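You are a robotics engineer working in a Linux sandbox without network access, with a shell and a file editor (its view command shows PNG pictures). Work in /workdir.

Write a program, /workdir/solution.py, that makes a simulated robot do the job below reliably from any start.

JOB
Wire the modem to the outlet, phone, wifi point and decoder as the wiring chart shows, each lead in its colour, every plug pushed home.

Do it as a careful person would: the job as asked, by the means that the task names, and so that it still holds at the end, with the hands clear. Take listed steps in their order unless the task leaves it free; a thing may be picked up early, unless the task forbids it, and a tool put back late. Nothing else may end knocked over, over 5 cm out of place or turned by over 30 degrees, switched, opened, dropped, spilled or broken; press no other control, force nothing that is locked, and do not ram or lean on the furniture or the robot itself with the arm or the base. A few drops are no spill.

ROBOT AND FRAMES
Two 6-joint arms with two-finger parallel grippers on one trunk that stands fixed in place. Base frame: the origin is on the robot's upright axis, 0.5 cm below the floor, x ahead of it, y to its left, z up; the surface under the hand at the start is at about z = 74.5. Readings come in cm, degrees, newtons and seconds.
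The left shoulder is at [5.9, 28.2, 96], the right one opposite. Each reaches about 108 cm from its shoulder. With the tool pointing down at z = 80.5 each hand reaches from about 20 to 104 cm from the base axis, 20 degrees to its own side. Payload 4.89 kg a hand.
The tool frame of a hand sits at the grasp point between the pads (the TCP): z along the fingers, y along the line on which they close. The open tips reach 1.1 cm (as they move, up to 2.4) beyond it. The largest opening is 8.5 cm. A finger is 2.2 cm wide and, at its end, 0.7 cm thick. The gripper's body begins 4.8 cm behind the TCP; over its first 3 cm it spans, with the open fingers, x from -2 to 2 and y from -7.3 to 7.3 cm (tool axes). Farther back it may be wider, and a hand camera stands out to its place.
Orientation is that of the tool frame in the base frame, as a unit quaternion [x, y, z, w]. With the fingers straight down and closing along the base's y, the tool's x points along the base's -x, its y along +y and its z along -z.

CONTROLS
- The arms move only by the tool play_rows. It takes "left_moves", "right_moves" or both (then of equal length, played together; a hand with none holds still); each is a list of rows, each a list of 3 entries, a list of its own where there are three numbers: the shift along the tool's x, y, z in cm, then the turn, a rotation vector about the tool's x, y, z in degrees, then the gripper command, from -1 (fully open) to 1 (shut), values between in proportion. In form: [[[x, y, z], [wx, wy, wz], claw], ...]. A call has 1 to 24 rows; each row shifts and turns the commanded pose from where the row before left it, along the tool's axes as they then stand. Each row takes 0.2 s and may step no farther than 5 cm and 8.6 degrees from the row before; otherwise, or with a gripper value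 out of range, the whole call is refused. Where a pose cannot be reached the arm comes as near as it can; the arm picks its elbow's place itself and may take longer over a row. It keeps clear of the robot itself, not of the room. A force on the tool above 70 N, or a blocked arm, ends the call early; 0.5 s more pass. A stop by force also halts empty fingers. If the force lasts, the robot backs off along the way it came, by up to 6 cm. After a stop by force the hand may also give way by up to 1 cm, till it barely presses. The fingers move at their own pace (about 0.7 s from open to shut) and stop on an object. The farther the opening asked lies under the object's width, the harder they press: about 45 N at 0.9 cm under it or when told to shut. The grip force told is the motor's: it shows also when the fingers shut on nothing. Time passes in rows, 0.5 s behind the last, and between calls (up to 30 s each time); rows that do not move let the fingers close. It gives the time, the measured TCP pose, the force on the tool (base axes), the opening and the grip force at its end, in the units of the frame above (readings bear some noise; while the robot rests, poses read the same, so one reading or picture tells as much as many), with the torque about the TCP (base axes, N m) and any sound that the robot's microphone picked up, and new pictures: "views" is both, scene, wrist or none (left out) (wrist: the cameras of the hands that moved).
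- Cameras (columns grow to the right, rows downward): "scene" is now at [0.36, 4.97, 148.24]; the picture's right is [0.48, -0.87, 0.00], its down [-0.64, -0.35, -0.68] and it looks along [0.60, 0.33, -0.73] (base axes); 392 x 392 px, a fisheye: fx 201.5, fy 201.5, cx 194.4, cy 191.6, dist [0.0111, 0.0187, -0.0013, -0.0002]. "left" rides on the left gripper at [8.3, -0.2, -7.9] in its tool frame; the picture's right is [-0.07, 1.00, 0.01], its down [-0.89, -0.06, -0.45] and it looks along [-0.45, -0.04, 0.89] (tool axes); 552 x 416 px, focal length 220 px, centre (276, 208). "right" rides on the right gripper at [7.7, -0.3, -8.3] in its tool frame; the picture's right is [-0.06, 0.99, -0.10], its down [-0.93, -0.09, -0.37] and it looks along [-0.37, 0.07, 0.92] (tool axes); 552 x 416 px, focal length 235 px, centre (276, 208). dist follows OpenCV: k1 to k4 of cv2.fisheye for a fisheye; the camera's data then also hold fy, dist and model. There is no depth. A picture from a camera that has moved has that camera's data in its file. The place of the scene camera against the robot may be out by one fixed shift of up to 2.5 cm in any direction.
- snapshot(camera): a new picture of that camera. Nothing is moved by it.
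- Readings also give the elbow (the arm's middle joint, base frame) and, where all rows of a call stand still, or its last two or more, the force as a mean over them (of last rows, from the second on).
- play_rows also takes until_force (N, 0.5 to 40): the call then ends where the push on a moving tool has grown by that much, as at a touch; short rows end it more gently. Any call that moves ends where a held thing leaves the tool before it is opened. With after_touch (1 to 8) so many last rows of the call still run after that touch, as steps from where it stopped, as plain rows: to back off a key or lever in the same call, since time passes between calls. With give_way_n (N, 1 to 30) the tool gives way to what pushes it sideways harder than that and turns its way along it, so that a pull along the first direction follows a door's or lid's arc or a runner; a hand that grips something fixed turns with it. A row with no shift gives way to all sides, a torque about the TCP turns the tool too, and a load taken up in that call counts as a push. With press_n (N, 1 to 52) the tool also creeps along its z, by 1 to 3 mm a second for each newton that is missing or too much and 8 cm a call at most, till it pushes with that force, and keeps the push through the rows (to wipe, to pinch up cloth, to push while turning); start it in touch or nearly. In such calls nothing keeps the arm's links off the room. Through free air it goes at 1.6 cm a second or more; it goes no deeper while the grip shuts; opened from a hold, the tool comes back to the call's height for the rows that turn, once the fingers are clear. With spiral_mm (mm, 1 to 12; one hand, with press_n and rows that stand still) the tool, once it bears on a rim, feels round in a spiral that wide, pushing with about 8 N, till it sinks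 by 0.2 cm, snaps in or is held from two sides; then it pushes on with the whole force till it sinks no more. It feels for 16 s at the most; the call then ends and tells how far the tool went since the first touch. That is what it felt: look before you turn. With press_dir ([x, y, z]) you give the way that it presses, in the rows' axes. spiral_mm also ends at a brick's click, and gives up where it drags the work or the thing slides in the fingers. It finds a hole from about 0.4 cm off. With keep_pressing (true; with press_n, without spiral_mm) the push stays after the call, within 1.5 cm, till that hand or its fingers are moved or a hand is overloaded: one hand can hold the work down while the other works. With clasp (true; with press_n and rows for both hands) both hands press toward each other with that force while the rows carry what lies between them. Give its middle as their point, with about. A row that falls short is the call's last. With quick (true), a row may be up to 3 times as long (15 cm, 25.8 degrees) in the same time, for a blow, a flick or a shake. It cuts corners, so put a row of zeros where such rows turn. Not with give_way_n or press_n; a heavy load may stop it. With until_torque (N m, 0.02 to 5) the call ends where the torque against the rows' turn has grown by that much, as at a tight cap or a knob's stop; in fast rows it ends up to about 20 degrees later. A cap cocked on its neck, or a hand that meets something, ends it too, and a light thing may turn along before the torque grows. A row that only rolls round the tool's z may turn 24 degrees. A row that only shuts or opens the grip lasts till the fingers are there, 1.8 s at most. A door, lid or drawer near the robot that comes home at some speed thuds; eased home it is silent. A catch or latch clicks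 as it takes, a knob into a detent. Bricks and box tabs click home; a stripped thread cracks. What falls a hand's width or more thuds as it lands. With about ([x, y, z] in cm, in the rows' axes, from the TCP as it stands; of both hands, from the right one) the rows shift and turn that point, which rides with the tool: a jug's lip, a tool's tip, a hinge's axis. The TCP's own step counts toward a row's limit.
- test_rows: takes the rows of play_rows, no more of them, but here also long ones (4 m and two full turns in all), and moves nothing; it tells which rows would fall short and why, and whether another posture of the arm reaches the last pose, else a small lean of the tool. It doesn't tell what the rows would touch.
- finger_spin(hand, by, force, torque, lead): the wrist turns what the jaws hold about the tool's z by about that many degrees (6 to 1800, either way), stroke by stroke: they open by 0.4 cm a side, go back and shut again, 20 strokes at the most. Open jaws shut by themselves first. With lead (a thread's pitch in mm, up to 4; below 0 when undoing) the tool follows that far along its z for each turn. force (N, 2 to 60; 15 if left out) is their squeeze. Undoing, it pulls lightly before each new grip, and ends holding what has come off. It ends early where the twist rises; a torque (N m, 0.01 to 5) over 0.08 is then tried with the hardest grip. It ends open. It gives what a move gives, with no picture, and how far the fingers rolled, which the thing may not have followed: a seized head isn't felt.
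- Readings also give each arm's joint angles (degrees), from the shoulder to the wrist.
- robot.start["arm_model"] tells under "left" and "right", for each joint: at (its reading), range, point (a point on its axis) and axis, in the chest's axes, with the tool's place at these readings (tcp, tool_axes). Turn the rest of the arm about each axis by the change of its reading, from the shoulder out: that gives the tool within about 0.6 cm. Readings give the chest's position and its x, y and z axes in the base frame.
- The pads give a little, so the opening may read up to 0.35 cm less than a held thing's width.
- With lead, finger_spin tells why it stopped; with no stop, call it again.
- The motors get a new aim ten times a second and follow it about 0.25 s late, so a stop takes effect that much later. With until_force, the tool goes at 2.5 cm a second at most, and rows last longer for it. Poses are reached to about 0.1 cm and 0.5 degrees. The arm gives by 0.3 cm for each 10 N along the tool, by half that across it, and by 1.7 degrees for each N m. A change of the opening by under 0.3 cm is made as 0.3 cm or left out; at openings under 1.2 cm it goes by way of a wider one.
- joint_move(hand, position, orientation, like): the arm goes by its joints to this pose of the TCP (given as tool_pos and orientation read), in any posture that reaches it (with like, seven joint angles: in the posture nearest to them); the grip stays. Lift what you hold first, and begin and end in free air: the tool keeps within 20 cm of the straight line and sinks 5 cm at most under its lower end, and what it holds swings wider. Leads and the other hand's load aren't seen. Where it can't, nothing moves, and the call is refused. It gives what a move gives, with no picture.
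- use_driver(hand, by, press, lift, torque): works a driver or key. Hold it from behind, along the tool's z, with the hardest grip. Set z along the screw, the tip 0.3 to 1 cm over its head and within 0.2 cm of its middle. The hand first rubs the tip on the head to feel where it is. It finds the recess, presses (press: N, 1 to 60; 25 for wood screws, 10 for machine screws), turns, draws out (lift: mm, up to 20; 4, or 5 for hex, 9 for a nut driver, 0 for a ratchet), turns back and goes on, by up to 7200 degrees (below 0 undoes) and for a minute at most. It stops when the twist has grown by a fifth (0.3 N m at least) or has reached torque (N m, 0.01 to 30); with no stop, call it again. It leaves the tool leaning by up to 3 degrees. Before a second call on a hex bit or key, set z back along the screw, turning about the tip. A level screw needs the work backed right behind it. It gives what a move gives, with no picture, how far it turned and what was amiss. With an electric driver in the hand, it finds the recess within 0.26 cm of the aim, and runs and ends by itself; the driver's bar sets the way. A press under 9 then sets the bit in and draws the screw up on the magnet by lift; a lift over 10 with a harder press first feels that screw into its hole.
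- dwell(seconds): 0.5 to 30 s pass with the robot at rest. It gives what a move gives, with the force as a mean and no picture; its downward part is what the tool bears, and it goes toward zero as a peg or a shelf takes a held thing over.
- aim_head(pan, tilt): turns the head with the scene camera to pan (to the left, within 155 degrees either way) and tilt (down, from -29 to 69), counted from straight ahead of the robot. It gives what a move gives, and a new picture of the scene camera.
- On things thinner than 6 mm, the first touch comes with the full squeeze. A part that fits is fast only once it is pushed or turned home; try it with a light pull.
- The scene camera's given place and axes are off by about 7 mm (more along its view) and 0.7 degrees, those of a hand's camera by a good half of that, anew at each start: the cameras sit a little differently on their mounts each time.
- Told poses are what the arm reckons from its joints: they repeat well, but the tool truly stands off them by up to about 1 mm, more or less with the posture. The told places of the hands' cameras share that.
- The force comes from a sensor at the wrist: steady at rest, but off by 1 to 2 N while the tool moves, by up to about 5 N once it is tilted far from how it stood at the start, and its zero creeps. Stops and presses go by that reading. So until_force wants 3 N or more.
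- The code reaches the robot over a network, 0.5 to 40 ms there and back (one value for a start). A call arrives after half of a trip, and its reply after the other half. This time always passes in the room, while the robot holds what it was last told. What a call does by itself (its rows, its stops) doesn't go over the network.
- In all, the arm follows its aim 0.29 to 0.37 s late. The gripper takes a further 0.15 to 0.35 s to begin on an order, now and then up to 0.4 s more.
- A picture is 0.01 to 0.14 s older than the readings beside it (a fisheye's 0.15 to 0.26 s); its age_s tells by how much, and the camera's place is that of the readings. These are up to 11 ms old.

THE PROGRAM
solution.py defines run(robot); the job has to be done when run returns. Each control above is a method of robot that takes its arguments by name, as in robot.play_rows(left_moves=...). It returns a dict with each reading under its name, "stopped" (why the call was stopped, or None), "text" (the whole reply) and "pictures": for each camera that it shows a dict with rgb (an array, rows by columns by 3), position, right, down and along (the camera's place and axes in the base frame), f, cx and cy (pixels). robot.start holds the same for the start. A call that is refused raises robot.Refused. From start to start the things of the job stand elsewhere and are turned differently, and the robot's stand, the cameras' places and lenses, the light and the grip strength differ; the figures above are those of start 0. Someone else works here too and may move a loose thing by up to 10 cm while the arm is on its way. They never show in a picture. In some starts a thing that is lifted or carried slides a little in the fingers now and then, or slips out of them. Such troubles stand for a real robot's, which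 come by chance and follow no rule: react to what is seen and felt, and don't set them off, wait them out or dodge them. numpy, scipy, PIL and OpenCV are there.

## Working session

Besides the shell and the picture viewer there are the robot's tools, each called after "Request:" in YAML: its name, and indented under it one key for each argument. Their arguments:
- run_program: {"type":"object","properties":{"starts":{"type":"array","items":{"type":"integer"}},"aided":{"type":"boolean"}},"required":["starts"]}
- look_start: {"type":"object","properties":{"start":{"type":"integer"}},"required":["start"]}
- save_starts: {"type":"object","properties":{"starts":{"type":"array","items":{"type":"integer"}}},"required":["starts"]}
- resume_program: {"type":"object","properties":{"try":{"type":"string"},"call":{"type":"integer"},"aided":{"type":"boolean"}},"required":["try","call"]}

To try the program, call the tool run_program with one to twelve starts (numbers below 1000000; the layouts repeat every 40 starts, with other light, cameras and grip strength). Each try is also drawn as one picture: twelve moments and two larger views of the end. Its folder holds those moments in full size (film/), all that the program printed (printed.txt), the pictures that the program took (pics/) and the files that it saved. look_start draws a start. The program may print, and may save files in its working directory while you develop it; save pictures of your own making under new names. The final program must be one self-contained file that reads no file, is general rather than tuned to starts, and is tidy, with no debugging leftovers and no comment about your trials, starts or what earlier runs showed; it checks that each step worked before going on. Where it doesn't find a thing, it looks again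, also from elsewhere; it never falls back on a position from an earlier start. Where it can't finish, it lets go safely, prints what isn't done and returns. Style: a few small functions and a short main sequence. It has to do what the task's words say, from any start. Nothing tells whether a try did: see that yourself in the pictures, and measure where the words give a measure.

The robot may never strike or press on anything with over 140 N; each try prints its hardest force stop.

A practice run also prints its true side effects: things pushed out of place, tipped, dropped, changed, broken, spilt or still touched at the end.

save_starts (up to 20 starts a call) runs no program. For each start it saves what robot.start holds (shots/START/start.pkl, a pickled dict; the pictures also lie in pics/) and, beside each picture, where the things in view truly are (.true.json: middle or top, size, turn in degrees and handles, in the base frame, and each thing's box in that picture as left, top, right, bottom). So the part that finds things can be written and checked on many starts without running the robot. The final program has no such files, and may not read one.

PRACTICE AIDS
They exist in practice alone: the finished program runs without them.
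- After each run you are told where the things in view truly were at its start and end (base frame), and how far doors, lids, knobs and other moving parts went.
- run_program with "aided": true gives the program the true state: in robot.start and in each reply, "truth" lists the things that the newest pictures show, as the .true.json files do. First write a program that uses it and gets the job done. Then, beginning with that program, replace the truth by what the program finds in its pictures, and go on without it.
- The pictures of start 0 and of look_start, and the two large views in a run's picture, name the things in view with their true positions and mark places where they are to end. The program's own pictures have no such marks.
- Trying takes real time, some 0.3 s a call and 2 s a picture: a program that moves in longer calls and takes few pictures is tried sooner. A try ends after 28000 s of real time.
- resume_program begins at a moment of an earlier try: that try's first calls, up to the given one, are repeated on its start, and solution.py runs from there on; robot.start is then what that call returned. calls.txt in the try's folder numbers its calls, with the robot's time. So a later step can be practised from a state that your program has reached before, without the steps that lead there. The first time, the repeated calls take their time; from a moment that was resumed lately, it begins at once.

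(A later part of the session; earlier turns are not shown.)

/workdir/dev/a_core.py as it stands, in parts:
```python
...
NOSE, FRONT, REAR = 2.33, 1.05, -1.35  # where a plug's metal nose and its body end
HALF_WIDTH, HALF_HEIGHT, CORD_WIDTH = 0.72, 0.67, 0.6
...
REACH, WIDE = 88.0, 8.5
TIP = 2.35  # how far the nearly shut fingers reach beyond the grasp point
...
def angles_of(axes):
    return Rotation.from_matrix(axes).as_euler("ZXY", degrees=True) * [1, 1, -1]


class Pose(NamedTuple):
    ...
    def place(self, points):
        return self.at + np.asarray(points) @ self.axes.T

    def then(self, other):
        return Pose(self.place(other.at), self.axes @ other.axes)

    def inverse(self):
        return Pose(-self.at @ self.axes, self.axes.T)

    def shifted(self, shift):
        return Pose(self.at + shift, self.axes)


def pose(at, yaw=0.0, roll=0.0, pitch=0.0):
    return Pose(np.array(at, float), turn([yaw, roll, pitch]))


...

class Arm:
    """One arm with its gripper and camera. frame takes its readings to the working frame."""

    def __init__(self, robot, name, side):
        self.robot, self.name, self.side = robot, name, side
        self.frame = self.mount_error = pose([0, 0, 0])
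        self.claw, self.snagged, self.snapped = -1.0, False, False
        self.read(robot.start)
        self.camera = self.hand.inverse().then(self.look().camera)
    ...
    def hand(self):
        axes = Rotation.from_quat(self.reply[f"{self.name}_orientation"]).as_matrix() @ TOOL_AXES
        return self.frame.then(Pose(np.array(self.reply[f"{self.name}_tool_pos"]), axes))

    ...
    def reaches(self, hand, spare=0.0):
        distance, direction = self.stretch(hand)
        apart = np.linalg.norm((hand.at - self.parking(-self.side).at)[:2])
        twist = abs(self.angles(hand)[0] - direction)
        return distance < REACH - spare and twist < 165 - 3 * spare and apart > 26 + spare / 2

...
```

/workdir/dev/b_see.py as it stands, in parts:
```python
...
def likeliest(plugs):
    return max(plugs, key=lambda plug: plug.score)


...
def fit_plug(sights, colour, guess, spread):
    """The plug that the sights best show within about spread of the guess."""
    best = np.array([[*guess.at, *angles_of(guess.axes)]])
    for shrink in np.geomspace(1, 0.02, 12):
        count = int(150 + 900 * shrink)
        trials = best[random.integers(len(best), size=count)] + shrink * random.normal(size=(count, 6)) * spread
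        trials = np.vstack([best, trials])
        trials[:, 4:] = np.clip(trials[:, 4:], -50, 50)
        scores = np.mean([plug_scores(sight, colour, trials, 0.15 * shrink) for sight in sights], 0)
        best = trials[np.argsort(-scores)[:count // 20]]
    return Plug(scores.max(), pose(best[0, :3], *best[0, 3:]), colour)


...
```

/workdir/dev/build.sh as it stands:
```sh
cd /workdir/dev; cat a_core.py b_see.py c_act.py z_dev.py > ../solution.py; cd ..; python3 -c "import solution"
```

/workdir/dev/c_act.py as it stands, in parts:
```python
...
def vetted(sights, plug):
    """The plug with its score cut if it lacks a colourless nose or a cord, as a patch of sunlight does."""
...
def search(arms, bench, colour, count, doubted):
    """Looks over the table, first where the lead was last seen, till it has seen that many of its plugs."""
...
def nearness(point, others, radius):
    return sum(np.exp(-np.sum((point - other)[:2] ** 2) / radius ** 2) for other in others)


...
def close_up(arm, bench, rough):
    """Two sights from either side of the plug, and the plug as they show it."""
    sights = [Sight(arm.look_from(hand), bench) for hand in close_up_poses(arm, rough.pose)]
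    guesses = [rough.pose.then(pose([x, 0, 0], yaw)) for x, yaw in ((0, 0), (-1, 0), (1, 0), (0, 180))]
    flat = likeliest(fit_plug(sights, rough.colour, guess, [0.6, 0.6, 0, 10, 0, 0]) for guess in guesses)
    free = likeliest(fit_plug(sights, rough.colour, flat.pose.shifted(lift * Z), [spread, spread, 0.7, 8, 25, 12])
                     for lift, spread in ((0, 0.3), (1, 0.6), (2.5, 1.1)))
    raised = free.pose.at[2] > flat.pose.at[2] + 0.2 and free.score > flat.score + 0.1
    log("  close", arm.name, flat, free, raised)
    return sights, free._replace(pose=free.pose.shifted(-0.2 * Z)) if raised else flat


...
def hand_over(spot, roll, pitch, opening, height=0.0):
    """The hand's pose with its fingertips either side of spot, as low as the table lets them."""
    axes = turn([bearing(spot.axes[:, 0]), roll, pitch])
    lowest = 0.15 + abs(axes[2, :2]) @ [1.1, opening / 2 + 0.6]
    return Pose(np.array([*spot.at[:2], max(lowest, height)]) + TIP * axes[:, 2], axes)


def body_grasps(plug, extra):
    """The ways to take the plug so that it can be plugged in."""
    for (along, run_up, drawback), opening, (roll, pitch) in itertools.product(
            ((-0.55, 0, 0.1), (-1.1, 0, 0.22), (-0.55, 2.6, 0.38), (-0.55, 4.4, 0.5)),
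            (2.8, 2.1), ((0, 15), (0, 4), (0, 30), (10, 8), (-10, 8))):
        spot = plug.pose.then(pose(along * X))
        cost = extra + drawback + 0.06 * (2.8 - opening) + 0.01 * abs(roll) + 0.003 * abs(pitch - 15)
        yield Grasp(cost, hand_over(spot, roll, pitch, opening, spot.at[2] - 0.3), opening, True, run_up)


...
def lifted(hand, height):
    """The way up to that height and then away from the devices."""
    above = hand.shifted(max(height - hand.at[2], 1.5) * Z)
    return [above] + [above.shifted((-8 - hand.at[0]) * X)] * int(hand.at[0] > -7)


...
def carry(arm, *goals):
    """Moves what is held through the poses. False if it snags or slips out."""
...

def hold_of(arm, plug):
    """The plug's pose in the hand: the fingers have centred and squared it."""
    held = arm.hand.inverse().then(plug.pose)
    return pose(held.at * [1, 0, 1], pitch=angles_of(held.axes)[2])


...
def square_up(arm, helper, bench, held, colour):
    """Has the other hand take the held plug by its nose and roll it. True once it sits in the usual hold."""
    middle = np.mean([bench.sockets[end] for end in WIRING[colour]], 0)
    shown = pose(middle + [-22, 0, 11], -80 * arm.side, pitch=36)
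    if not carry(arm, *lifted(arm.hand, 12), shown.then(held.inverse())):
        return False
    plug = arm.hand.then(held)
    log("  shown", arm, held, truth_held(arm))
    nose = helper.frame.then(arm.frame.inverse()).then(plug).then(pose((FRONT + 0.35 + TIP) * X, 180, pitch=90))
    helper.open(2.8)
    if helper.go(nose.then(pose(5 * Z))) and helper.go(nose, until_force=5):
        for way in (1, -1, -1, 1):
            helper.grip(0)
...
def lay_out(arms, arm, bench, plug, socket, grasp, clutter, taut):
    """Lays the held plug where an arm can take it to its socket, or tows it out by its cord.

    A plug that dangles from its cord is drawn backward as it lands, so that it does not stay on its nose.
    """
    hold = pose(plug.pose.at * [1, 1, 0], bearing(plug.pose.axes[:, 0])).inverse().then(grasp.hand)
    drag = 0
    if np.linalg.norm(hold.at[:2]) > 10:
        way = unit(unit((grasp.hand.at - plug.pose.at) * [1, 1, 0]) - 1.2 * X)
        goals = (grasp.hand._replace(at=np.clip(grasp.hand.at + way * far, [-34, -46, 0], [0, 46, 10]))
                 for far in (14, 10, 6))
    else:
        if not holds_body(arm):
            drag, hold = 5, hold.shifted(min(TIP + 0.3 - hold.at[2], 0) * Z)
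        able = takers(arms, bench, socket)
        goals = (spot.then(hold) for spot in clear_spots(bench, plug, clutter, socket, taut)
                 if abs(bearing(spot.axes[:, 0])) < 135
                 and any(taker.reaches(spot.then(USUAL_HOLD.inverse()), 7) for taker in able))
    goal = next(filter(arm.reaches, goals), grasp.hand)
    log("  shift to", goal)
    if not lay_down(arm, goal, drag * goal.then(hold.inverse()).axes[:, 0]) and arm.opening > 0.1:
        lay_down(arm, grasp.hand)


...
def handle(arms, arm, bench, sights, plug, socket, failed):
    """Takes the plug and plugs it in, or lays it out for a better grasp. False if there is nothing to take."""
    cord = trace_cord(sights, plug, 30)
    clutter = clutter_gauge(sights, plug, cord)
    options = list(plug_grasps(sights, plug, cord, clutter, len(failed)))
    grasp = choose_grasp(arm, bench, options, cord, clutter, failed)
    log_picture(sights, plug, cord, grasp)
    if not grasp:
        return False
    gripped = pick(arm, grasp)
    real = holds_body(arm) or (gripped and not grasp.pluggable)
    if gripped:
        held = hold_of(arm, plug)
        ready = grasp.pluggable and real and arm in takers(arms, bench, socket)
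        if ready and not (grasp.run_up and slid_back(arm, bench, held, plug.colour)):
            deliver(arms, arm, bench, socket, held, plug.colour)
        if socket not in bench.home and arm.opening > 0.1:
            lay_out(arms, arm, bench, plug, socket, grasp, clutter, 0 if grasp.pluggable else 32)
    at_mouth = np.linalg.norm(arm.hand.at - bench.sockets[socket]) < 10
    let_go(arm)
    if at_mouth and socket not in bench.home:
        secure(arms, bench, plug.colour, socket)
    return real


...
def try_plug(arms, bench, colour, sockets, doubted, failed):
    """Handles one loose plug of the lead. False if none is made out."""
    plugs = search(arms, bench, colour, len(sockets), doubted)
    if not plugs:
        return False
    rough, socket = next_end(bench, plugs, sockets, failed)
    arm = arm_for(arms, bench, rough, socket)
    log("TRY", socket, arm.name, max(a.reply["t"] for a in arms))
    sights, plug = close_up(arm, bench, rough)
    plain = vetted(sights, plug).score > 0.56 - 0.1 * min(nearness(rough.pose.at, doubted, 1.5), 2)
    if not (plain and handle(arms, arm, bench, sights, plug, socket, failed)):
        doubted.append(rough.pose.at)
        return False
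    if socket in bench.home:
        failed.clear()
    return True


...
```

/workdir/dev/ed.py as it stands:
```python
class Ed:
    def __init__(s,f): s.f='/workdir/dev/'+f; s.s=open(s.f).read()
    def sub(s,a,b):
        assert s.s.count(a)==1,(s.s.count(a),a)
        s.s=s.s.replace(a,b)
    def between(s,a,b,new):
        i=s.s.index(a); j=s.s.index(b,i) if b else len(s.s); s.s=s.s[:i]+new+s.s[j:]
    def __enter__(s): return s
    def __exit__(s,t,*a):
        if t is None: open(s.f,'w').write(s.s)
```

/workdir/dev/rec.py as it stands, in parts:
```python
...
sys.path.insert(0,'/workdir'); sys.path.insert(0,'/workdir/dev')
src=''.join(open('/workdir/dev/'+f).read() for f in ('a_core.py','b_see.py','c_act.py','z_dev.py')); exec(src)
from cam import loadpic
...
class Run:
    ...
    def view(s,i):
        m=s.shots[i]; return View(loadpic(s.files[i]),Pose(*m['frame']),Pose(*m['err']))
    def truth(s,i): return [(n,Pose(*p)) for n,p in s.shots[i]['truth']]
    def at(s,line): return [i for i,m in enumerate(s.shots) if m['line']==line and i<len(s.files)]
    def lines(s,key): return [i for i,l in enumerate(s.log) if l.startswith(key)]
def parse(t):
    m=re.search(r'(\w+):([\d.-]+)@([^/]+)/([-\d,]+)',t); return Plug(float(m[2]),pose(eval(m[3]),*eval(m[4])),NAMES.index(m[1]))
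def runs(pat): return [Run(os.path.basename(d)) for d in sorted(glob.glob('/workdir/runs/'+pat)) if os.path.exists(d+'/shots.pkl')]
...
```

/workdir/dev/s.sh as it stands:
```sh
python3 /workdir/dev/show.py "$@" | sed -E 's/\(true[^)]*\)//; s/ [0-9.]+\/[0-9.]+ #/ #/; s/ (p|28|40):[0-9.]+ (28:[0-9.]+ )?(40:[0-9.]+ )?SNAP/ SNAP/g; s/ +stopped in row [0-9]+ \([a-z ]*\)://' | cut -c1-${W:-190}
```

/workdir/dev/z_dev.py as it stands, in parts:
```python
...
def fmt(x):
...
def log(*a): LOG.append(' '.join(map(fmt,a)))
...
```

View /workdir/runs/028_start132/grasps.jpg

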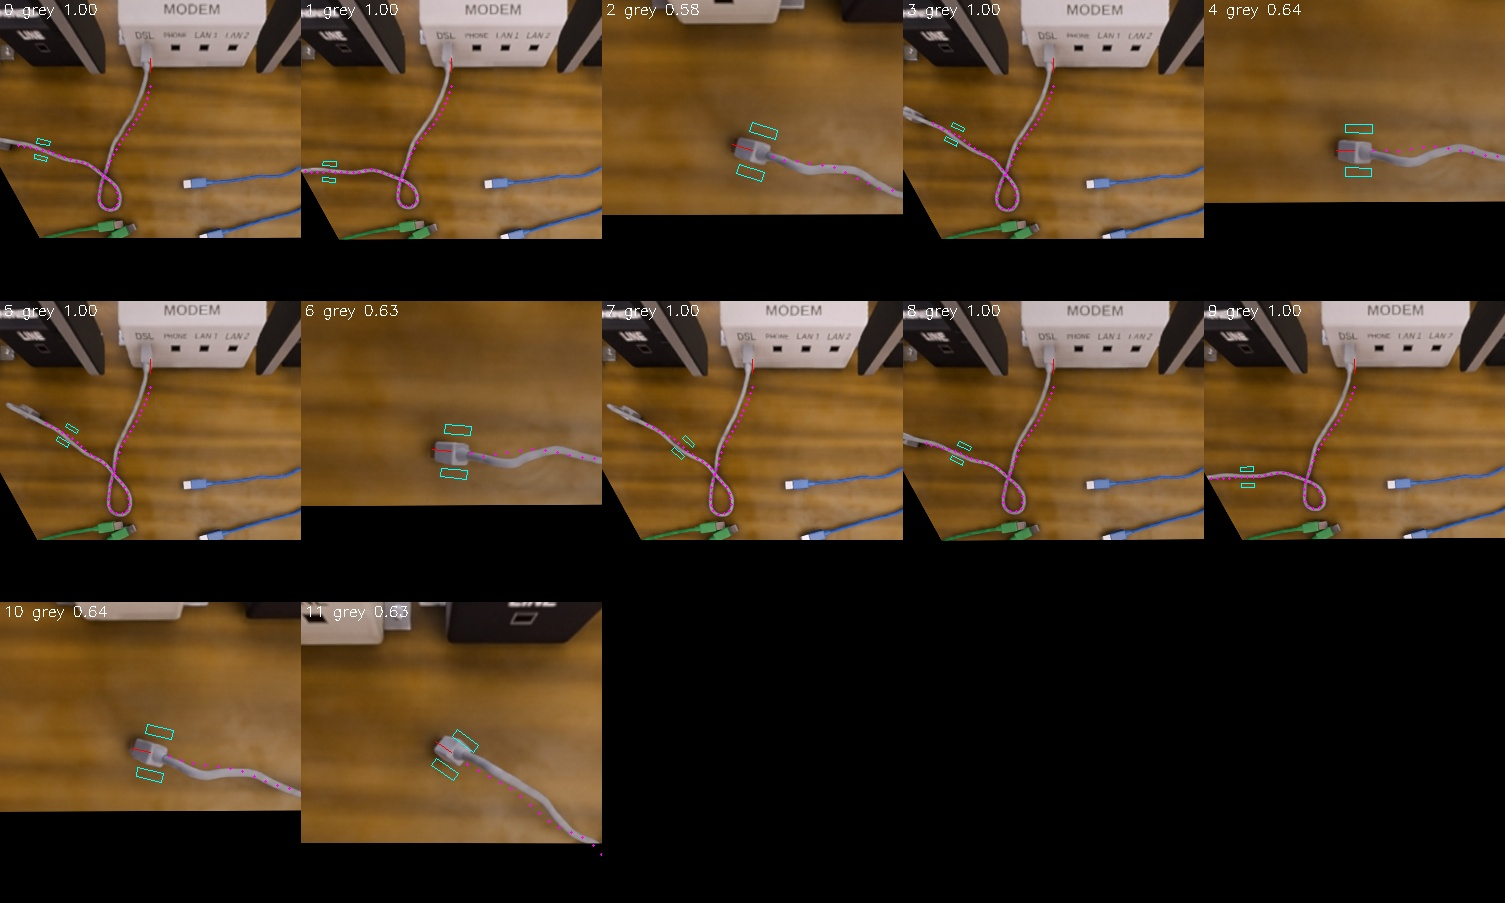

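```bash
cd /workdir/dev; grep -h "blocked (" ../runs/02[0-8]_*/log.txt | cut -c1-170 | head -8; python3 - <<'E'
from ed import Ed
with Ed('b_see.py') as e:
    e.sub("np.clip(trials[:, 4:], -50, 50)","np.clip(trials[:, 4:], [-50, -75], 50)")
with Ed('c_act.py') as e:
    e.sub('''    free = likeliest(fit_plug(sights, rough.colour, flat.pose.shifted(lift * Z), [spread, spread, 0.7, 8, 25, 12])
                     for lift, spread in ((0, 0.3), (1, 0.6), (2.5, 1.1)))
''','''    propped = [fit_plug(sights, rough.colour, flat.pose.shifted(lift * Z), [spread, spread, 0.7, 8, 25, 12])
               for lift, spread in ((0, 0.3), (1, 0.6), (2.5, 1.1))]
    on_nose = [fit_plug(sights, rough.colour, flat.pose.then(pose(1.6 * Z, yaw, pitch=-55)), [1, 1, 0.3, 15, 0, 10])
               for yaw in (0, 180)]
    free = likeliest(propped + on_nose)
''')
    e.sub('''    """The ways to take the plug so that it can be plugged in."""
''','''    """The ways to take the plug so that it can be plugged in. The hand leans with one that slopes steeply."""
    slope = angles_of(plug.pose.axes)[2]
    lean = slope - np.clip(slope, -18, 25)
''')
    e.sub("hand_over(spot, roll, pitch, opening, spot.at[2] - 0.3), opening, True","hand_over(spot, roll, pitch + lean, opening, spot.at[2] - 0.3), opening, True")
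    e.sub('''            drag, hold = 5, hold.shifted(min(TIP + 0.3 - hold.at[2], 0) * Z)
''','''            drag, hold = 5, hold.shifted(min(TIP + 0.3 - hold.at[2], 0) * Z)
        elif grasp.pluggable:
            hold = pose(HALF_HEIGHT * Z).then(hold_of(grasp.hand, plug).inverse())
''')
    e.sub("def hold_of(arm, plug):","def hold_of(hand, plug):")
    e.sub("    held = arm.hand.inverse().then(plug.pose)\n","    held = hand.inverse().then(plug.pose)\n")
    e.sub("        held = hold_of(arm, plug)","        held = hold_of(arm.hand, plug)")
    e.sub("0.56 - 0.1 * min(nearness(rough.pose.at, doubted, 1.5), 2)","0.54 - 0.07 * min(nearness(rough.pose.at, doubted, 10), 2.5)")
E
cat > t45.py <<'E'
"""close_up on recorded pictures"""
from rec import *
import rec
from multiprocessing import Pool
cv2.setNumThreads(1)
rec.close_up_poses=lambda arm,p:[0,1]
def job(a):
    name,l=a; r=Run(name); I=r.at(l)[-2:]; r.bench.home=r.shots[I[0]]['home']
    class A: look_from=staticmethod(lambda k:r.view(I[k]))
    parts=re.findall(r'\w+:[\d.-]+@\S+',r.log[l]); old=parse(parts[r.log[l].endswith('True')])
    S,p=close_up(A,r.bench,parse(parts[0])); T=[q for n,q in r.truth(I[0])+r.truth(I[1]) if n==NAMES[p.colour]]
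    if not T: return None
    t=min(T,key=lambda q:np.linalg.norm(q.at-p.pose.at)); err=lambda p:np.linalg.norm(p.pose.place(NOSE*X)-t.place(NOSE*X))
    return name,l,p,vetted(S,p).score,t,err(old),err(p)
R=[x for x in Pool(2).map(job,[(q.name,l) for q in runs('02[568]_*') for l in q.lines('  close')[::1 if '132' in q.name else 2]]) if x]
for name,l,p,v,t,a,b in R:
    if abs(angles_of(t.axes)[2])>20 or abs(angles_of(p.pose.axes)[2])>20 or b>a+.3: print(name,l,f'{p.score:.2f} {v:.2f}',fmt(p.pose),fmt(t),f'{a:.2f}>{b:.2f}')
print(len(R))
E
time timeout 570 python3 t45.py
```

```text
  carry stopped -8.18,35.55,6.77/0,0,65 F[-3  2  0] op1.5  stopped in row 3 (left hand): the arm was blocked (forearm on something outside); the comm
  carry stopped -17.34,28.83,14.41/-43,0,84 F[-1 -1 -1] op1.5  stopped in row 10 (left hand): the arm was blocked (forearm on something outside); the com
  carry stopped -9.09,35.49,7.03/0,0,66 F[-3  2  1] op1.5  stopped in row 2 (left hand): the arm was blocked (forearm on something outside); the comm
  carry stopped -17.60,29.08,14.33/-40,0,83 F[-1 -1  0] op1.47  stopped in row 9 (left hand): the arm was blocked (forearm on something outside); the comm
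  carry stopped -8.45,35.58,6.81/0,-0,65 F[-3  2  0] op1.47  stopped in row 2 (left hand): the arm was blocked (forearm on something outside); the comm
  carry stopped -17.08,29.34,13.01/-40,0,83 F[0 0 0] op1.47  stopped in row 9 (left hand): the arm was blocked (forearm on something outside); the comm
  carry stopped -8.24,35.57,6.68/-0,0,65 F[-3  1  0] op1.5  stopped in row 3 (left hand): the arm was blocked (forearm on something outside); the comm
  carry stopped -17.28,28.95,14.28/-43,0,84 F[-1 -1 -1] op1.5  stopped in row 9 (left hand): the arm was blocked (forearm on something outside); the commmultiprocessing.pool.RemoteTraceback: 
"""
Traceback (most recent call last):
  File "/workdir/dev/t45.py", line 11, in job
    S,p=close_up(A,r.bench,parse(parts[0])); T=[q for n,q in r.truth(I[0])+r.truth(I[1]) if n==NAMES[p.colour]]
        ~~~~~~~~^^^^^^^^^^^^^^^^^^^^^^^^^^^
  File "<string>", line 615, in close_up
AttributeError: type object 'A' has no attribute 'name'
"""

The above exception was the direct cause of the following exception:

Traceback (most recent call last):
  File "/workdir/dev/t45.py", line 15, in <module>
    R=[x for x in Pool(2).map(job,[(q.name,l) for q in runs('02[568]_*') for l in q.lines('  close')[::1 if '132' in q.name else 2]]) if x]
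                  ~~~~~~~~~~~^^^^^^^^^^^^^^^^^^^^^^^^^^^^^^^^^^^^^^^^^^^^^^^^^^^^^^^^^^^^^^^^^^^^^^^^^^^^^^^^^^^^^^^^^^^^^^^^^^^^^^^^
AttributeError: type object 'A' has no attribute 'name'

real	0m5.027s
user	0m8.967s
sys	0m0.312s
```

```bash
cd /workdir/dev; grep -l "blocked (" ../runs/0*/log.txt; python3 - <<'E'
from ed import Ed
with Ed('a_core.py') as e:
    e.sub('''class Arm:''','''def spares_table(hand):
    """Whether the forearm stays off the table with the hand tilted like this."""
    return hand.place([-10, 0, 24])[2] > 10


class Arm:''')
    e.sub("        return distance < REACH - spare and twist < 165 - 3 * spare and apart > 26 + spare / 2","        return distance < REACH - spare and twist < 165 - 3 * spare and apart > 26 + spare / 2 and spares_table(hand)")
with Ed('c_act.py') as e:
    e.sub('''    shown = pose(middle + [-22, 0, 11], -80 * arm.side, pitch=36)
    if not carry(arm, *lifted(arm.hand, 12), shown.then(held.inverse())):''','''    showing = pose(middle + [-22, 0, 11], -80 * arm.side, pitch=36).then(held.inverse())
    if not (spares_table(showing) and carry(arm, *lifted(arm.hand, 12), showing)):''')
E
sed -i 's/class A: look_from/class A: name="a"; look_from/' t45.py; python3 - <<'E'
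from rec import *
print(hand_over(pose([0,0,0]),0,50,2.0).place([-10,0,24]))
import collections
print(collections.Counter(re.search(r'/\S+,(\S+) ',q.log[l])[1] for q in runs('0[12]*') if q.name>'014' for l in q.lines('  grasp')))
E
time timeout 560 python3 t45.py
```

```text
../runs/026_start132/log.txt
../runs/028_start132/log.txt
[-26.61   0.    10.27]
Counter({'15': 892, '5': 332, '30': 34, '8': 20, '4': 11, '50': 11, '10': 1})
025_start122 496 0.29 0.25 -20.33,-11.85,0.70/-131,0,-0 -1.16,-6.24,3.63/-0,0,-0 18.25>24.34
025_start122 906 0.32 0.28 4.81,-23.56,3.46/-164,-22,29 -1.14,-21.57,3.63/3,0,-0 11.15>3.67
026_start132 53 0.66 0.66 -13.55,29.15,2.62/78,-0,-65 -13.48,29.24,2.34/76,0,-66 0.76>0.32
026_start132 78 0.61 0.61 -18.20,29.23,2.75/95,0,-64 -18.11,29.35,2.34/92,0,-66 0.99>0.48
026_start132 95 0.56 0.56 -22.38,28.54,2.88/106,0,-56 -22.42,28.80,2.34/106,0,-64 0.90>0.71
026_start132 120 0.69 0.69 -12.04,31.72,2.58/79,0,-58 -11.94,31.76,2.24/77,-0,-60 0.87>0.41
026_start132 146 0.66 0.66 -10.76,27.19,2.29/77,-0,-69 -10.63,27.15,2.34/65,0,-69 1.60>0.32
026_start132 173 0.62 0.62 -16.91,30.08,2.53/89,0,-64 -16.79,30.18,2.34/88,0,-66 1.47>0.27
026_start132 200 0.67 0.67 -7.19,28.33,2.09/66,0,-63 -7.26,28.22,2.34/56,0,-65 0.79>0.35
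026_start132 225 0.50 0.50 -7.06,26.52,1.94/94,0,-69 -7.20,26.40,2.34/52,0,-68 4.45>0.68
026_start132 252 0.63 0.63 -14.32,30.20,2.54/80,0,-64 -14.26,30.25,2.34/79,0,-65 0.84>0.24
028_start132 15 0.69 0.69 -13.59,29.19,2.65/79,0,-64 -13.48,29.24,2.34/76,0,-66 1.04>0.38
028_start132 33 0.67 0.67 -19.47,32.03,2.69/100,0,-56 -19.45,32.15,2.24/99,0,-60 0.87>0.54
028_start132 50 0.67 0.67 -10.15,33.55,2.58/75,0,-57 -10.08,33.64,2.24/74,0,-59 0.82>0.40
028_start132 90 0.72 0.72 -9.36,27.39,2.87/60,0,-63 -9.16,27.57,2.34/59,-0,-66 2.85>0.62
028_start132 113 0.71 0.71 -15.46,33.06,2.47/89,0,-56 -15.39,33.13,2.24/87,0,-59 0.91>0.31
028_start132 138 0.61 0.61 -8.70,24.73,1.90/66,0,-64 -8.75,24.59,2.34/53,0,-66 4.55>0.52
028_start132 165 0.69 0.69 -15.39,33.21,2.56/88,0,-56 -15.37,33.32,2.24/87,0,-58 0.64>0.38
028_start132 222 0.61 0.61 -12.88,28.24,2.62/82,0,-59 -12.79,28.35,2.34/69,0,-70 1.28>0.61
028_start132 245 0.68 0.59 -20.23,31.43,1.68/89,10,-41 -20.24,31.54,2.24/99,0,-59 5.62>0.47
028_start132 273 0.69 0.69 -10.58,34.02,2.48/75,0,-56 -10.52,34.10,2.24/73,0,-58 0.81>0.30
028_start132 304 0.66 0.66 -8.64,26.17,2.31/55,1,-55 -8.73,26.30,2.34/53,0,-66 0.84>0.38
171
real	1m33.941s
user	2m58.236s
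sys	0m1.672s
```

```bash
cd /workdir/dev; python3 resume.py 026_start132 8 "wire(arms,bench,0)"; python3 resume.py 026_start132 15 "wire(arms,bench,0)"; python3 resume.py 026_start132 4 "wire(arms,bench,0)"
```

```text
call 246
call 501
call 148
```

Request:
resume_program:
  try: "026_start132"
  call: 148
  aided: true

```text
start 132: the program ran to its end; ended at 458 s after 53 calls; force stops 0; side effects: none; picture: runs/029_start132/film.png
truly, at the start (base frame, cm): grey lead middle [80.7, -9.9, 75.2]; grey plug middle [74.2, 4.1, 75.5], turned 45.0 degrees; grey plug middle [75.3, -1.0, 75.4], turned 74.0 degrees; green lead middle [49.6, 40.4, 75.0]; green plug middle [56.1, 26.5, 75.4], turned -147.0 degrees; green plug middle [57.8, 29.6, 75.4], turned -163.0 degrees; blue lead middle [66.8, -0.3, 75.0]; blue plug middle [57.9, 11.4, 75.4], turned 22.0 degrees; blue plug middle [65.8, 15.2, 75.4], turned 12.0 degrees; yellow lead middle [59.0, 43.9, 75.0]; yellow plug middle [64.2, 28.9, 75.4], turned -137.0 degrees; yellow plug middle [73.4, 38.0, 75.4], turned -130.0 degrees
truly, at the end (base frame, cm): grey lead middle [71.9, 38.9, 76.4]; grey plug middle [83.1, 25.3, 78.3], turned -84.0 degrees; grey plug middle [79.3, 54.2, 78.3], turned -81.0 degrees; green lead middle [49.4, 40.2, 75.0]; blue lead middle [66.7, -0.3, 75.0]; blue plug middle [57.7, 11.5, 75.4], turned 23.0 degrees; blue plug middle [65.8, 15.2, 75.4], turned 12.0 degrees; yellow lead middle [49.8, 11.7, 75.0]; yellow plug middle [51.2, -3.0, 75.4], turned -165.0 degrees; yellow plug middle [56.1, -1.7, 75.4], turned -162.0 degrees
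truly DSL PHONE LAN 1 LAN 2 outlet phone decoder wifi point tries 1
```

```bash
cd /workdir; W=420 sh dev/s.sh 029_start132
```

```text
0 s11 outlet l 0.66@-13.6,29.1,3.0/79,0,-64 body-slide #0 op1.47 !slid 0.1 0.3,-0.0,-2.5/0,0,-33 0.6,0.0,-2.8/0,0,-36 HELD 0.3,-0.0,-2.5/0,0,-33 true 0.6,-0.0,-2.8/0,0,-36 p:0.06 s:0.51 28:0.55 40:0.6 52:1.21 SNAP
```

Request:
resume_program:
  try: "026_start132"
  call: 246
  aided: true

```text
start 132: the program ran to its end; ended at 735 s after 90 calls; force stops 0; side effects: none; picture: runs/030_start132/film.png
truly, at the start (base frame, cm): grey lead middle [80.7, -9.9, 75.2]; grey plug middle [74.2, 4.1, 75.5], turned 45.0 degrees; grey plug middle [75.3, -1.0, 75.4], turned 74.0 degrees; green lead middle [49.6, 40.4, 75.0]; green plug middle [56.1, 26.5, 75.4], turned -147.0 degrees; green plug middle [57.8, 29.6, 75.4], turned -163.0 degrees; blue lead middle [66.8, -0.3, 75.0]; blue plug middle [57.9, 11.4, 75.4], turned 22.0 degrees; blue plug middle [65.8, 15.2, 75.4], turned 12.0 degrees; yellow lead middle [59.0, 43.9, 75.0]; yellow plug middle [64.2, 28.9, 75.4], turned -137.0 degrees; yellow plug middle [73.4, 38.0, 75.4], turned -130.0 degrees
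truly, at the end (base frame, cm): grey lead middle [71.9, 39.0, 76.4]; grey plug middle [83.1, 25.3, 78.3], turned -84.0 degrees; grey plug middle [79.2, 54.3, 78.3], turned -82.0 degrees; green lead middle [49.4, 40.2, 75.0]; blue lead middle [66.7, -0.3, 75.0]; blue plug middle [57.7, 11.5, 75.4], turned 23.0 degrees; blue plug middle [65.8, 15.2, 75.4], turned 12.0 degrees; yellow lead middle [49.8, 11.7, 75.0]; yellow plug middle [51.2, -3.0, 75.4], turned -165.0 degrees; yellow plug middle [56.1, -1.7, 75.4], turned -162.0 degrees
truly DSL PHONE LAN 1 LAN 2 outlet phone decoder wifi point tries 3
```

Request:
resume_program:
  try: "026_start132"
  call: 501
  aided: true

```text
start 132: the program ran to its end; ended at 1210 s after 57 calls; force stops 0; side effects: none; picture: runs/031_start132/film.png
truly, at the start (base frame, cm): grey lead middle [80.7, -9.9, 75.2]; grey plug middle [74.2, 4.1, 75.5], turned 45.0 degrees; grey plug middle [75.3, -1.0, 75.4], turned 74.0 degrees; green lead middle [49.6, 40.4, 75.0]; green plug middle [56.1, 26.5, 75.4], turned -147.0 degrees; green plug middle [57.8, 29.6, 75.4], turned -163.0 degrees; blue lead middle [66.8, -0.3, 75.0]; blue plug middle [57.9, 11.4, 75.4], turned 22.0 degrees; blue plug middle [65.8, 15.2, 75.4], turned 12.0 degrees; yellow lead middle [59.0, 43.9, 75.0]; yellow plug middle [64.2, 28.9, 75.4], turned -137.0 degrees; yellow plug middle [73.4, 38.0, 75.4], turned -130.0 degrees
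truly, at the end (base frame, cm): grey lead middle [71.9, 39.0, 76.4]; grey plug middle [83.1, 25.3, 78.3], turned -84.0 degrees; grey plug middle [79.3, 54.3, 78.3], turned -82.0 degrees; green lead middle [49.4, 40.2, 75.0]; blue lead middle [66.7, -0.3, 75.0]; blue plug middle [57.7, 11.5, 75.4], turned 23.0 degrees; blue plug middle [65.8, 15.2, 75.4], turned 12.0 degrees; yellow lead middle [49.8, 11.7, 75.0]; yellow plug middle [51.2, -3.0, 75.4], turned -165.0 degrees; yellow plug middle [56.1, -1.7, 75.4], turned -162.0 degrees
truly DSL PHONE LAN 1 LAN 2 outlet phone decoder wifi point tries 1
```

```bash
cd /workdir; W=420 sh dev/s.sh 030_start132; W=420 sh dev/s.sh 031_start132; grep -c "blocked (" runs/03[01]_*/log.txt; sh dev/build.sh
```

```text
0 s8 outlet l 0.45@-22.2,28.1,3.1/-18,0,-75
1 s0 draw l cord #0 op0.28 shift -12.5,28.7,2.6/-79,0,5
2 s12 outlet l 0.64@-12.0,33.6,2.7/80,0,-58 body-slide #1 op1.47 !slid -0.1 0.4,0.0,-2.4/0,0,-33 0.6,0.0,-2.6/0,0,-35 HELD 0.4,0.0,-2.4/0,0,-33 true 0.6,0.0,-2.6/0,0,-35 p:0.13 s:0.61 SNAP
0 s13 outlet l 0.68@-7.4,28.1,2.7/55,0,-58 body #0 op1.47 HELD 0.3,-0.0,-2.5/0,0,-33 true 0.6,-0.0,-2.5/1,0,-40 p:0.02 s:0.45 28:0.49 40:0.81 52:1.3 SNAP
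runs/030_start132/log.txt:0
runs/031_start132/log.txt:0
```

Request:
run_program:
  starts: [134,135,136,137,138,139,140,141,142,143,144,145]
  aided: true

```text
start 134: the program ran to its end; ended at 735 s after 323 calls; force stops 0; side effects: none; picture: runs/032_start134/film.png
truly, at the start (base frame, cm): grey lead middle [75.0, -39.0, 74.2]; grey plug middle [71.9, -25.2, 74.5], turned -7.0 degrees; grey plug middle [81.4, -24.4, 74.5], turned -18.0 degrees; green lead middle [70.0, 3.2, 74.2]; green plug middle [69.5, -10.4, 74.5], turned -167.0 degrees; green plug middle [74.3, -11.5, 74.5], turned -172.0 degrees; blue lead middle [63.9, -40.1, 74.2]; blue plug middle [59.2, -26.7, 74.5], turned -2.0 degrees; blue plug middle [63.1, -25.3, 74.5], turned 20.0 degrees; yellow lead middle [74.4, 15.3, 74.2]; yellow plug middle [72.8, 0.7, 74.5], turned -178.0 degrees; yellow plug middle [77.2, 0.9, 74.5], turned -178.0 degrees
truly, at the end (base frame, cm): grey lead middle [74.6, 6.8, 75.4]; grey plug middle [88.8, 19.9, 77.2], turned -97.0 degrees; green lead middle [72.0, -1.7, 75.4]; green plug middle [84.3, -13.3, 77.2], turned -98.0 degrees; blue lead middle [70.4, -32.9, 75.3]; blue plug middle [83.8, -17.2, 77.2], turned -97.0 degrees; blue plug middle [79.0, -51.4, 77.2], turned -98.0 degrees; yellow lead middle [70.1, -27.0, 75.9]; yellow plug middle [81.1, -36.5, 77.2], turned -98.0 degrees; yellow plug middle [83.3, -21.1, 77.2], turned -98.0 degrees
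All eight plugs are home.
truly - tries 10

start 135: the program ran to its end; ended at 985 s after 437 calls; force stops 0; side effects: none; picture: runs/032_start135/film.png
truly, at the start (base frame, cm): grey lead middle [87.3, -20.2, 75.1]; grey plug middle [76.6, -10.4, 75.4], turned 41.0 degrees; grey plug middle [85.0, -4.3, 75.4], turned 22.0 degrees; green lead middle [66.8, 12.4, 75.3]; green plug middle [59.9, -0.5, 75.5], turned 163.0 degrees; green plug middle [64.2, -2.0, 75.4], turned 157.0 degrees; blue lead middle [73.2, -23.8, 75.1]; blue plug middle [68.7, -10.0, 75.4], turned 9.0 degrees; blue plug middle [74.0, -8.9, 75.4], turned 3.0 degrees; yellow lead middle [65.5, 13.5, 75.3]; yellow plug middle [72.3, 0.5, 75.5], turned -145.0 degrees; yellow plug middle [76.3, 3.4, 75.4], turned -136.0 degrees
truly, at the end (base frame, cm): grey lead middle [69.8, 19.3, 76.2]; grey plug middle [78.8, 35.8, 78.2], turned -77.0 degrees; grey plug middle [85.0, 7.1, 78.2], turned -79.0 degrees; green lead middle [72.8, 9.5, 76.5]; green plug middle [81.8, 22.1, 78.2], turned -77.0 degrees; blue lead middle [79.3, -20.0, 76.4]; blue plug middle [93.9, -34.6, 78.2], turned -79.0 degrees; yellow lead middle [75.4, -15.1, 76.4]; yellow plug middle [90.8, -19.9, 78.2], turned -78.0 degrees
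All eight plugs are home.
truly - tries 18

start 136: the program ran to its end; ended at 825 s after 352 calls; force stops 0; side effects: none; picture: runs/032_start136/film.png
truly, at the start (base frame, cm): grey lead middle [61.5, -10.9, 75.1]; grey plug middle [67.2, 2.4, 75.3], turned -30.0 degrees; grey plug middle [70.0, 1.0, 75.3], turned -27.0 degrees; green lead middle [55.2, 35.6, 75.0]; green plug middle [47.9, 22.5, 75.3], turned 155.0 degrees; green plug middle [57.9, 20.7, 75.3], turned -161.0 degrees; blue lead middle [61.6, -12.1, 75.2]; blue plug middle [55.8, 1.3, 75.3], turned 15.0 degrees; blue plug middle [60.0, 2.4, 75.4], turned 16.0 degrees; yellow lead middle [63.8, 26.0, 75.1]; yellow plug middle [60.4, 11.8, 75.3], turned 177.0 degrees; yellow plug middle [63.7, 12.2, 75.3], turned -166.0 degrees
truly, at the end (base frame, cm): grey lead middle [60.5, 36.6, 76.7]; grey plug middle [70.6, 53.0, 78.0], turned -82.0 degrees; grey plug middle [75.0, 23.8, 78.0], turned -84.0 degrees; green lead middle [60.6, 28.3, 76.6]; green plug middle [75.6, 19.8, 78.0], turned -82.0 degrees; blue lead middle [69.5, -2.3, 76.3]; blue plug middle [76.2, 15.8, 78.0], turned 99.0 degrees; blue plug middle [81.0, -18.3, 78.0], turned 97.0 degrees; yellow lead middle [70.1, 8.9, 76.6]; yellow plug middle [76.7, 11.9, 78.0], turned -81.0 degrees
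All eight plugs are home.
truly - tries 11

start 137: the program ran to its end; ended at 778 s after 336 calls; force stops 0; side effects: none; picture: runs/032_start137/film.png
truly, at the start (base frame, cm): grey lead middle [70.9, -9.8, 73.5]; grey plug middle [63.3, 2.9, 73.9], turned 20.0 degrees; grey plug middle [70.9, 5.5, 73.9], turned 10.0 degrees; green lead middle [56.5, 24.5, 73.6]; green plug middle [58.2, 11.0, 73.9], turned -174.0 degrees; green plug middle [64.7, 11.4, 73.9], turned -134.0 degrees; blue lead middle [61.5, -15.9, 73.5]; blue plug middle [56.7, -2.0, 73.9], turned 11.0 degrees; blue plug middle [61.0, -1.2, 73.9], turned 11.0 degrees; yellow lead middle [59.3, 32.0, 73.6]; yellow plug middle [59.9, 17.3, 73.9], turned -173.0 degrees; yellow plug middle [64.7, 18.2, 73.9], turned -162.0 degrees
truly, at the end (base frame, cm): grey lead middle [65.7, 33.9, 76.4]; grey plug middle [72.5, 48.5, 76.8], turned -82.0 degrees; grey plug middle [75.8, 19.5, 76.8], turned -86.0 degrees; green lead middle [64.2, 27.5, 76.5]; green plug middle [76.2, 15.3, 76.7], turned 96.0 degrees; blue lead middle [67.4, -7.2, 74.9]; blue plug middle [76.7, 11.2, 76.8], turned -83.0 degrees; blue plug middle [80.5, -23.0, 76.8], turned -84.0 degrees; yellow lead middle [64.0, -1.6, 74.9]; yellow plug middle [77.2, 7.1, 76.7], turned -84.0 degrees
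All eight plugs are home.
truly - tries 10

start 138: the program ran to its end; ended at 757 s after 345 calls; force stops 0; side effects: none; picture: runs/032_start138/film.png
truly, at the start (base frame, cm): grey lead middle [81.1, 7.1, 74.1]; grey plug middle [72.4, 18.1, 74.5], turned 43.0 degrees; grey plug middle [75.6, 21.1, 74.5], turned 43.0 degrees; green lead middle [45.4, 46.0, 74.1]; green plug middle [49.5, 31.6, 74.5], turned -157.0 degrees; green plug middle [57.0, 36.2, 74.5], turned -135.0 degrees; blue lead middle [71.5, -10.5, 74.2]; blue plug middle [70.7, 4.4, 74.6], turned 3.0 degrees; blue plug middle [68.5, 3.1, 74.5], turned 17.0 degrees; yellow lead middle [69.0, 38.5, 74.1]; yellow plug middle [59.9, 26.4, 74.5], turned 146.0 degrees; yellow plug middle [67.5, 23.7, 74.5], turned 157.0 degrees
truly, at the end (base frame, cm): grey lead middle [62.4, 40.0, 75.5]; grey plug middle [70.8, 56.8, 77.3], turned -75.0 degrees; grey plug middle [78.2, 28.5, 77.3], turned -76.0 degrees; green lead middle [63.4, 31.1, 75.3]; green plug middle [79.2, 24.4, 77.3], turned -75.0 degrees; blue lead middle [76.4, 1.6, 75.5]; blue plug middle [88.9, -12.8, 77.3], turned -77.0 degrees; blue plug middle [80.3, 20.4, 77.3], turned -75.0 degrees; yellow lead middle [75.9, 11.4, 75.8]; yellow plug middle [81.3, 16.5, 77.4], turned -75.0 degrees
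All eight plugs are home.
truly - tries 9

start 139: the program ran to its end; ended at 806 s after 335 calls; force stops 0; side effects: none; picture: runs/032_start139/film.png
truly, at the start (base frame, cm): grey lead middle [69.2, -47.4, 74.3]; grey plug middle [67.3, -33.5, 74.7], turned 31.0 degrees; grey plug middle [73.6, -33.3, 74.7], turned 1.0 degrees; green lead middle [75.1, -9.8, 74.4]; green plug middle [76.0, -22.4, 74.7], turned 170.0 degrees; green plug middle [78.3, -24.0, 74.7], turned 156.0 degrees; blue lead middle [60.0, -28.6, 74.3]; blue plug middle [63.1, -14.3, 74.7], turned -16.0 degrees; blue plug middle [67.1, -15.6, 74.7], turned -24.0 degrees; yellow lead middle [75.2, -2.1, 74.6]; yellow plug middle [72.8, -17.6, 74.8], turned 175.0 degrees; yellow plug middle [86.4, -12.9, 74.7], turned -136.0 degrees
truly, at the end (base frame, cm): grey lead middle [76.1, -0.5, 75.5]; grey plug middle [90.8, 11.0, 77.5], turned -99.0 degrees; grey plug middle [85.4, -17.7, 77.5], turned -101.0 degrees; green lead middle [74.0, -12.5, 75.9]; green plug middle [84.6, -21.7, 77.5], turned -101.0 degrees; blue lead middle [69.5, -40.6, 75.6]; blue plug middle [83.8, -25.8, 77.5], turned -100.0 degrees; blue plug middle [77.3, -59.6, 77.5], turned -101.0 degrees; yellow lead middle [69.6, -35.1, 76.1]; yellow plug middle [80.1, -44.9, 77.5], turned -100.0 degrees; yellow plug middle [83.1, -29.8, 77.5], turned -101.0 degrees
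All eight plugs are home.
truly - tries 11

start 140: the program ran to its end; ended at 1040 s after 433 calls; force stops 0; side effects: none; picture: runs/032_start140/film.png
truly, at the start (base frame, cm): grey lead middle [54.3, -26.4, 74.1]; grey plug middle [65.0, -13.6, 74.3], turned -61.0 degrees; grey plug middle [70.1, -28.8, 74.3], turned -77.0 degrees; green lead middle [60.3, 1.2, 74.1]; green plug middle [67.9, -7.6, 74.3], turned 172.0 degrees; green plug middle [65.8, -9.3, 74.4], turned 159.0 degrees; blue lead middle [59.2, -19.2, 73.9]; blue plug middle [55.0, -5.1, 74.3], turned 8.0 degrees; blue plug middle [59.1, -4.5, 74.3], turned 11.0 degrees; yellow lead middle [61.9, 13.1, 73.9]; yellow plug middle [63.6, -1.9, 74.3], turned -156.0 degrees; yellow plug middle [69.5, 0.7, 74.3], turned -165.0 degrees
truly, at the end (base frame, cm): grey lead middle [67.1, 15.3, 75.9]; grey plug middle [75.0, 30.0, 77.1], turned -87.0 degrees; grey plug middle [76.2, 0.7, 77.1], turned -90.0 degrees; green lead middle [65.1, 5.9, 75.6]; green plug middle [75.6, 16.0, 77.1], turned -88.0 degrees; green plug middle [76.3, -3.4, 77.2], turned -89.0 degrees; blue lead middle [68.3, -25.2, 75.6]; blue plug middle [77.7, -41.9, 77.1], turned -89.0 degrees; yellow lead middle [62.8, -19.5, 75.4]; yellow plug middle [77.2, -26.9, 77.1], turned -88.0 degrees
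All eight plugs are home.
truly - tries 16

start 141: the program ran to its end; ended at 873 s after 374 calls; force stops 0; side effects: none; picture: runs/032_start141/film.png
truly, at the start (base frame, cm): grey lead middle [67.6, 0.7, 74.5]; grey plug middle [72.7, 13.3, 74.4], turned -30.0 degrees; grey plug middle [74.7, 13.9, 74.4], turned -21.0 degrees; green lead middle [49.6, 38.6, 74.0]; green plug middle [51.9, 24.1, 74.4], turned -162.0 degrees; green plug middle [58.6, 26.5, 74.4], turned -143.0 degrees; blue lead middle [75.1, -4.7, 74.0]; blue plug middle [62.8, 3.4, 74.4], turned 48.0 degrees; blue plug middle [65.8, 6.7, 74.4], turned 48.0 degrees; yellow lead middle [59.2, 45.8, 74.0]; yellow plug middle [63.1, 31.5, 74.4], turned -153.0 degrees; yellow plug middle [69.7, 35.0, 74.4], turned -141.0 degrees
truly, at the end (base frame, cm): grey lead middle [60.7, 43.7, 75.8]; grey plug middle [69.5, 61.1, 77.2], turned -75.0 degrees; grey plug middle [76.6, 32.6, 77.2], turned -77.0 degrees; green lead middle [61.9, 35.1, 75.5]; green plug middle [77.6, 28.6, 77.2], turned -76.0 degrees; green plug middle [72.9, 47.5, 77.2], turned -75.0 degrees; blue lead middle [71.8, 5.2, 75.4]; blue plug middle [78.6, 24.6, 77.2], turned -75.0 degrees; yellow lead middle [67.7, 10.3, 75.5]; yellow plug middle [83.3, 5.8, 77.2], turned -76.0 degrees; yellow plug middle [79.6, 20.7, 77.2], turned -76.0 degrees
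All eight plugs are home.
truly - tries 12

start 142: the program ran to its end; ended at 878 s after 389 calls; force stops 0; side effects: none; picture: runs/032_start142/film.png
truly, at the start (base frame, cm): grey lead middle [72.3, -18.6, 75.1]; grey plug middle [61.3, -4.3, 75.5], turned 29.0 degrees; grey plug middle [87.6, -8.7, 75.5], turned -50.0 degrees; green lead middle [57.9, 28.2, 75.1]; green plug middle [54.9, 13.4, 75.5], turned 178.0 degrees; green plug middle [60.1, 14.4, 75.5], turned 172.0 degrees; blue lead middle [56.0, -7.5, 75.3]; blue plug middle [62.5, 6.4, 75.5], turned -22.0 degrees; blue plug middle [59.9, 4.7, 75.5], turned -9.0 degrees; yellow lead middle [73.2, 16.7, 75.1]; yellow plug middle [78.4, 3.1, 75.5], turned -146.0 degrees; yellow plug middle [81.9, 5.1, 75.5], turned -151.0 degrees
truly, at the end (base frame, cm): grey lead middle [70.3, 23.5, 76.5]; grey plug middle [82.3, 38.8, 78.2], turned -88.0 degrees; green lead middle [69.1, 15.3, 76.3]; blue lead middle [74.3, -16.0, 76.5]; blue plug middle [83.1, -33.1, 78.2], turned -91.0 degrees; yellow lead middle [69.0, -9.8, 76.4]; yellow plug middle [83.1, -18.1, 78.2], turned -90.0 degrees
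All eight plugs are home.
truly wifi point tries 14

start 143: the program ran to its end; ended at 969 s after 417 calls; force stops 0; side effects: none; picture: runs/032_start143/film.png
truly, at the start (base frame, cm): grey lead middle [73.0, 19.3, 75.2]; grey plug middle [63.9, 25.7, 75.2], turned 68.0 degrees; grey plug middle [62.5, 28.8, 75.5], turned 3.0 degrees; green lead middle [58.0, 46.1, 74.9]; green plug middle [56.1, 31.5, 75.2], turned 180.0 degrees; green plug middle [60.3, 31.7, 75.2], turned -177.0 degrees; blue lead middle [76.8, 7.5, 74.8]; blue plug middle [64.7, 16.0, 75.2], turned 46.0 degrees; blue plug middle [67.8, 19.1, 75.2], turned 46.0 degrees; yellow lead middle [67.4, 41.9, 74.9]; yellow plug middle [76.0, 30.0, 75.2], turned -137.0 degrees; yellow plug middle [79.2, 33.1, 75.2], turned -134.0 degrees
truly, at the end (base frame, cm): grey lead middle [70.1, 48.0, 76.3]; grey plug middle [74.2, 64.7, 77.9], turned -74.0 degrees; grey plug middle [81.8, 36.3, 77.9], turned -77.0 degrees; green lead middle [74.5, 37.1, 77.2]; green plug middle [82.8, 32.4, 77.9], turned 102.0 degrees; green plug middle [77.9, 51.2, 77.9], turned 106.0 degrees; blue lead middle [77.4, 9.0, 75.8]; blue plug middle [83.8, 28.4, 77.9], turned -75.0 degrees; yellow lead middle [80.8, 23.3, 76.6]; yellow plug middle [84.8, 24.6, 77.9], turned -75.0 degrees
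All eight plugs are home.
truly - tries 16

start 144: the program ran to its end; ended at 710 s after 320 calls; force stops 0; side effects: none; picture: runs/032_start144/film.png
truly, at the start (base frame, cm): grey lead middle [76.6, -34.4, 73.6]; grey plug middle [69.6, -21.4, 74.0], turned 34.0 degrees; grey plug middle [77.1, -20.4, 74.0], turned 44.0 degrees; green lead middle [67.1, 10.8, 73.8]; green plug middle [55.0, 2.3, 74.0], turned 122.0 degrees; green plug middle [59.9, -2.1, 74.0], turned 146.0 degrees; blue lead middle [53.8, -40.6, 73.6]; blue plug middle [55.6, -25.8, 74.0], turned -21.0 degrees; blue plug middle [62.9, -28.6, 74.0], turned -25.0 degrees; yellow lead middle [68.5, -0.4, 73.6]; yellow plug middle [66.9, -14.4, 74.0], turned -178.0 degrees; yellow plug middle [69.1, -15.3, 74.0], turned 175.0 degrees
truly, at the end (base frame, cm): grey lead middle [68.7, 9.9, 75.0]; grey plug middle [81.5, 23.4, 76.7], turned -92.0 degrees; green lead middle [67.0, 0.3, 74.7]; green plug middle [81.0, 9.4, 76.7], turned -92.0 degrees; blue lead middle [68.1, -30.8, 74.9]; blue plug middle [78.5, -48.5, 76.7], turned -93.0 degrees; yellow lead middle [65.6, -24.9, 75.0]; yellow plug middle [79.2, -33.5, 76.8], turned -93.0 degrees
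All eight plugs are home.
truly - tries 10

start 145: the program ran to its end; ended at 1614 s after 640 calls; force stops 0; side effects: none; picture: runs/032_start145/film.png
truly, at the start (base frame, cm): grey lead middle [72.5, -29.2, 74.1]; grey plug middle [81.2, -17.9, 74.3], turned -49.0 degrees; grey plug middle [78.0, -16.1, 74.2], turned -13.0 degrees; green lead middle [66.9, 12.4, 73.8]; green plug middle [60.8, -1.5, 74.2], turned 166.0 degrees; green plug middle [73.6, -2.3, 74.2], turned -173.0 degrees; blue lead middle [73.7, -25.8, 74.0]; blue plug middle [62.8, -15.6, 74.2], turned 39.0 degrees; blue plug middle [66.6, -13.1, 74.2], turned 40.0 degrees; yellow lead middle [71.5, 28.1, 73.8]; yellow plug middle [74.6, 13.3, 74.2], turned -175.0 degrees; yellow plug middle [79.8, 17.7, 74.2], turned 176.0 degrees
truly, at the end (base frame, cm): grey lead middle [73.7, 17.9, 75.4]; grey plug middle [83.8, 5.2, 77.0], turned -89.0 degrees; grey plug middle [82.1, 34.4, 77.0], turned -84.0 degrees; green lead middle [72.0, 5.6, 74.9]; green plug middle [84.1, 1.0, 77.0], turned -85.0 degrees; green plug middle [83.0, 20.4, 77.0], turned -84.0 degrees; blue lead middle [74.8, -18.6, 75.1]; blue plug middle [84.3, -3.0, 77.0], turned -89.0 degrees; blue plug middle [86.3, -37.4, 77.0], turned -88.0 degrees; yellow lead middle [78.9, -10.5, 75.5]; yellow plug middle [85.5, -22.5, 77.1], turned -87.0 degrees
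All eight plugs are home.
truly - tries 24
```

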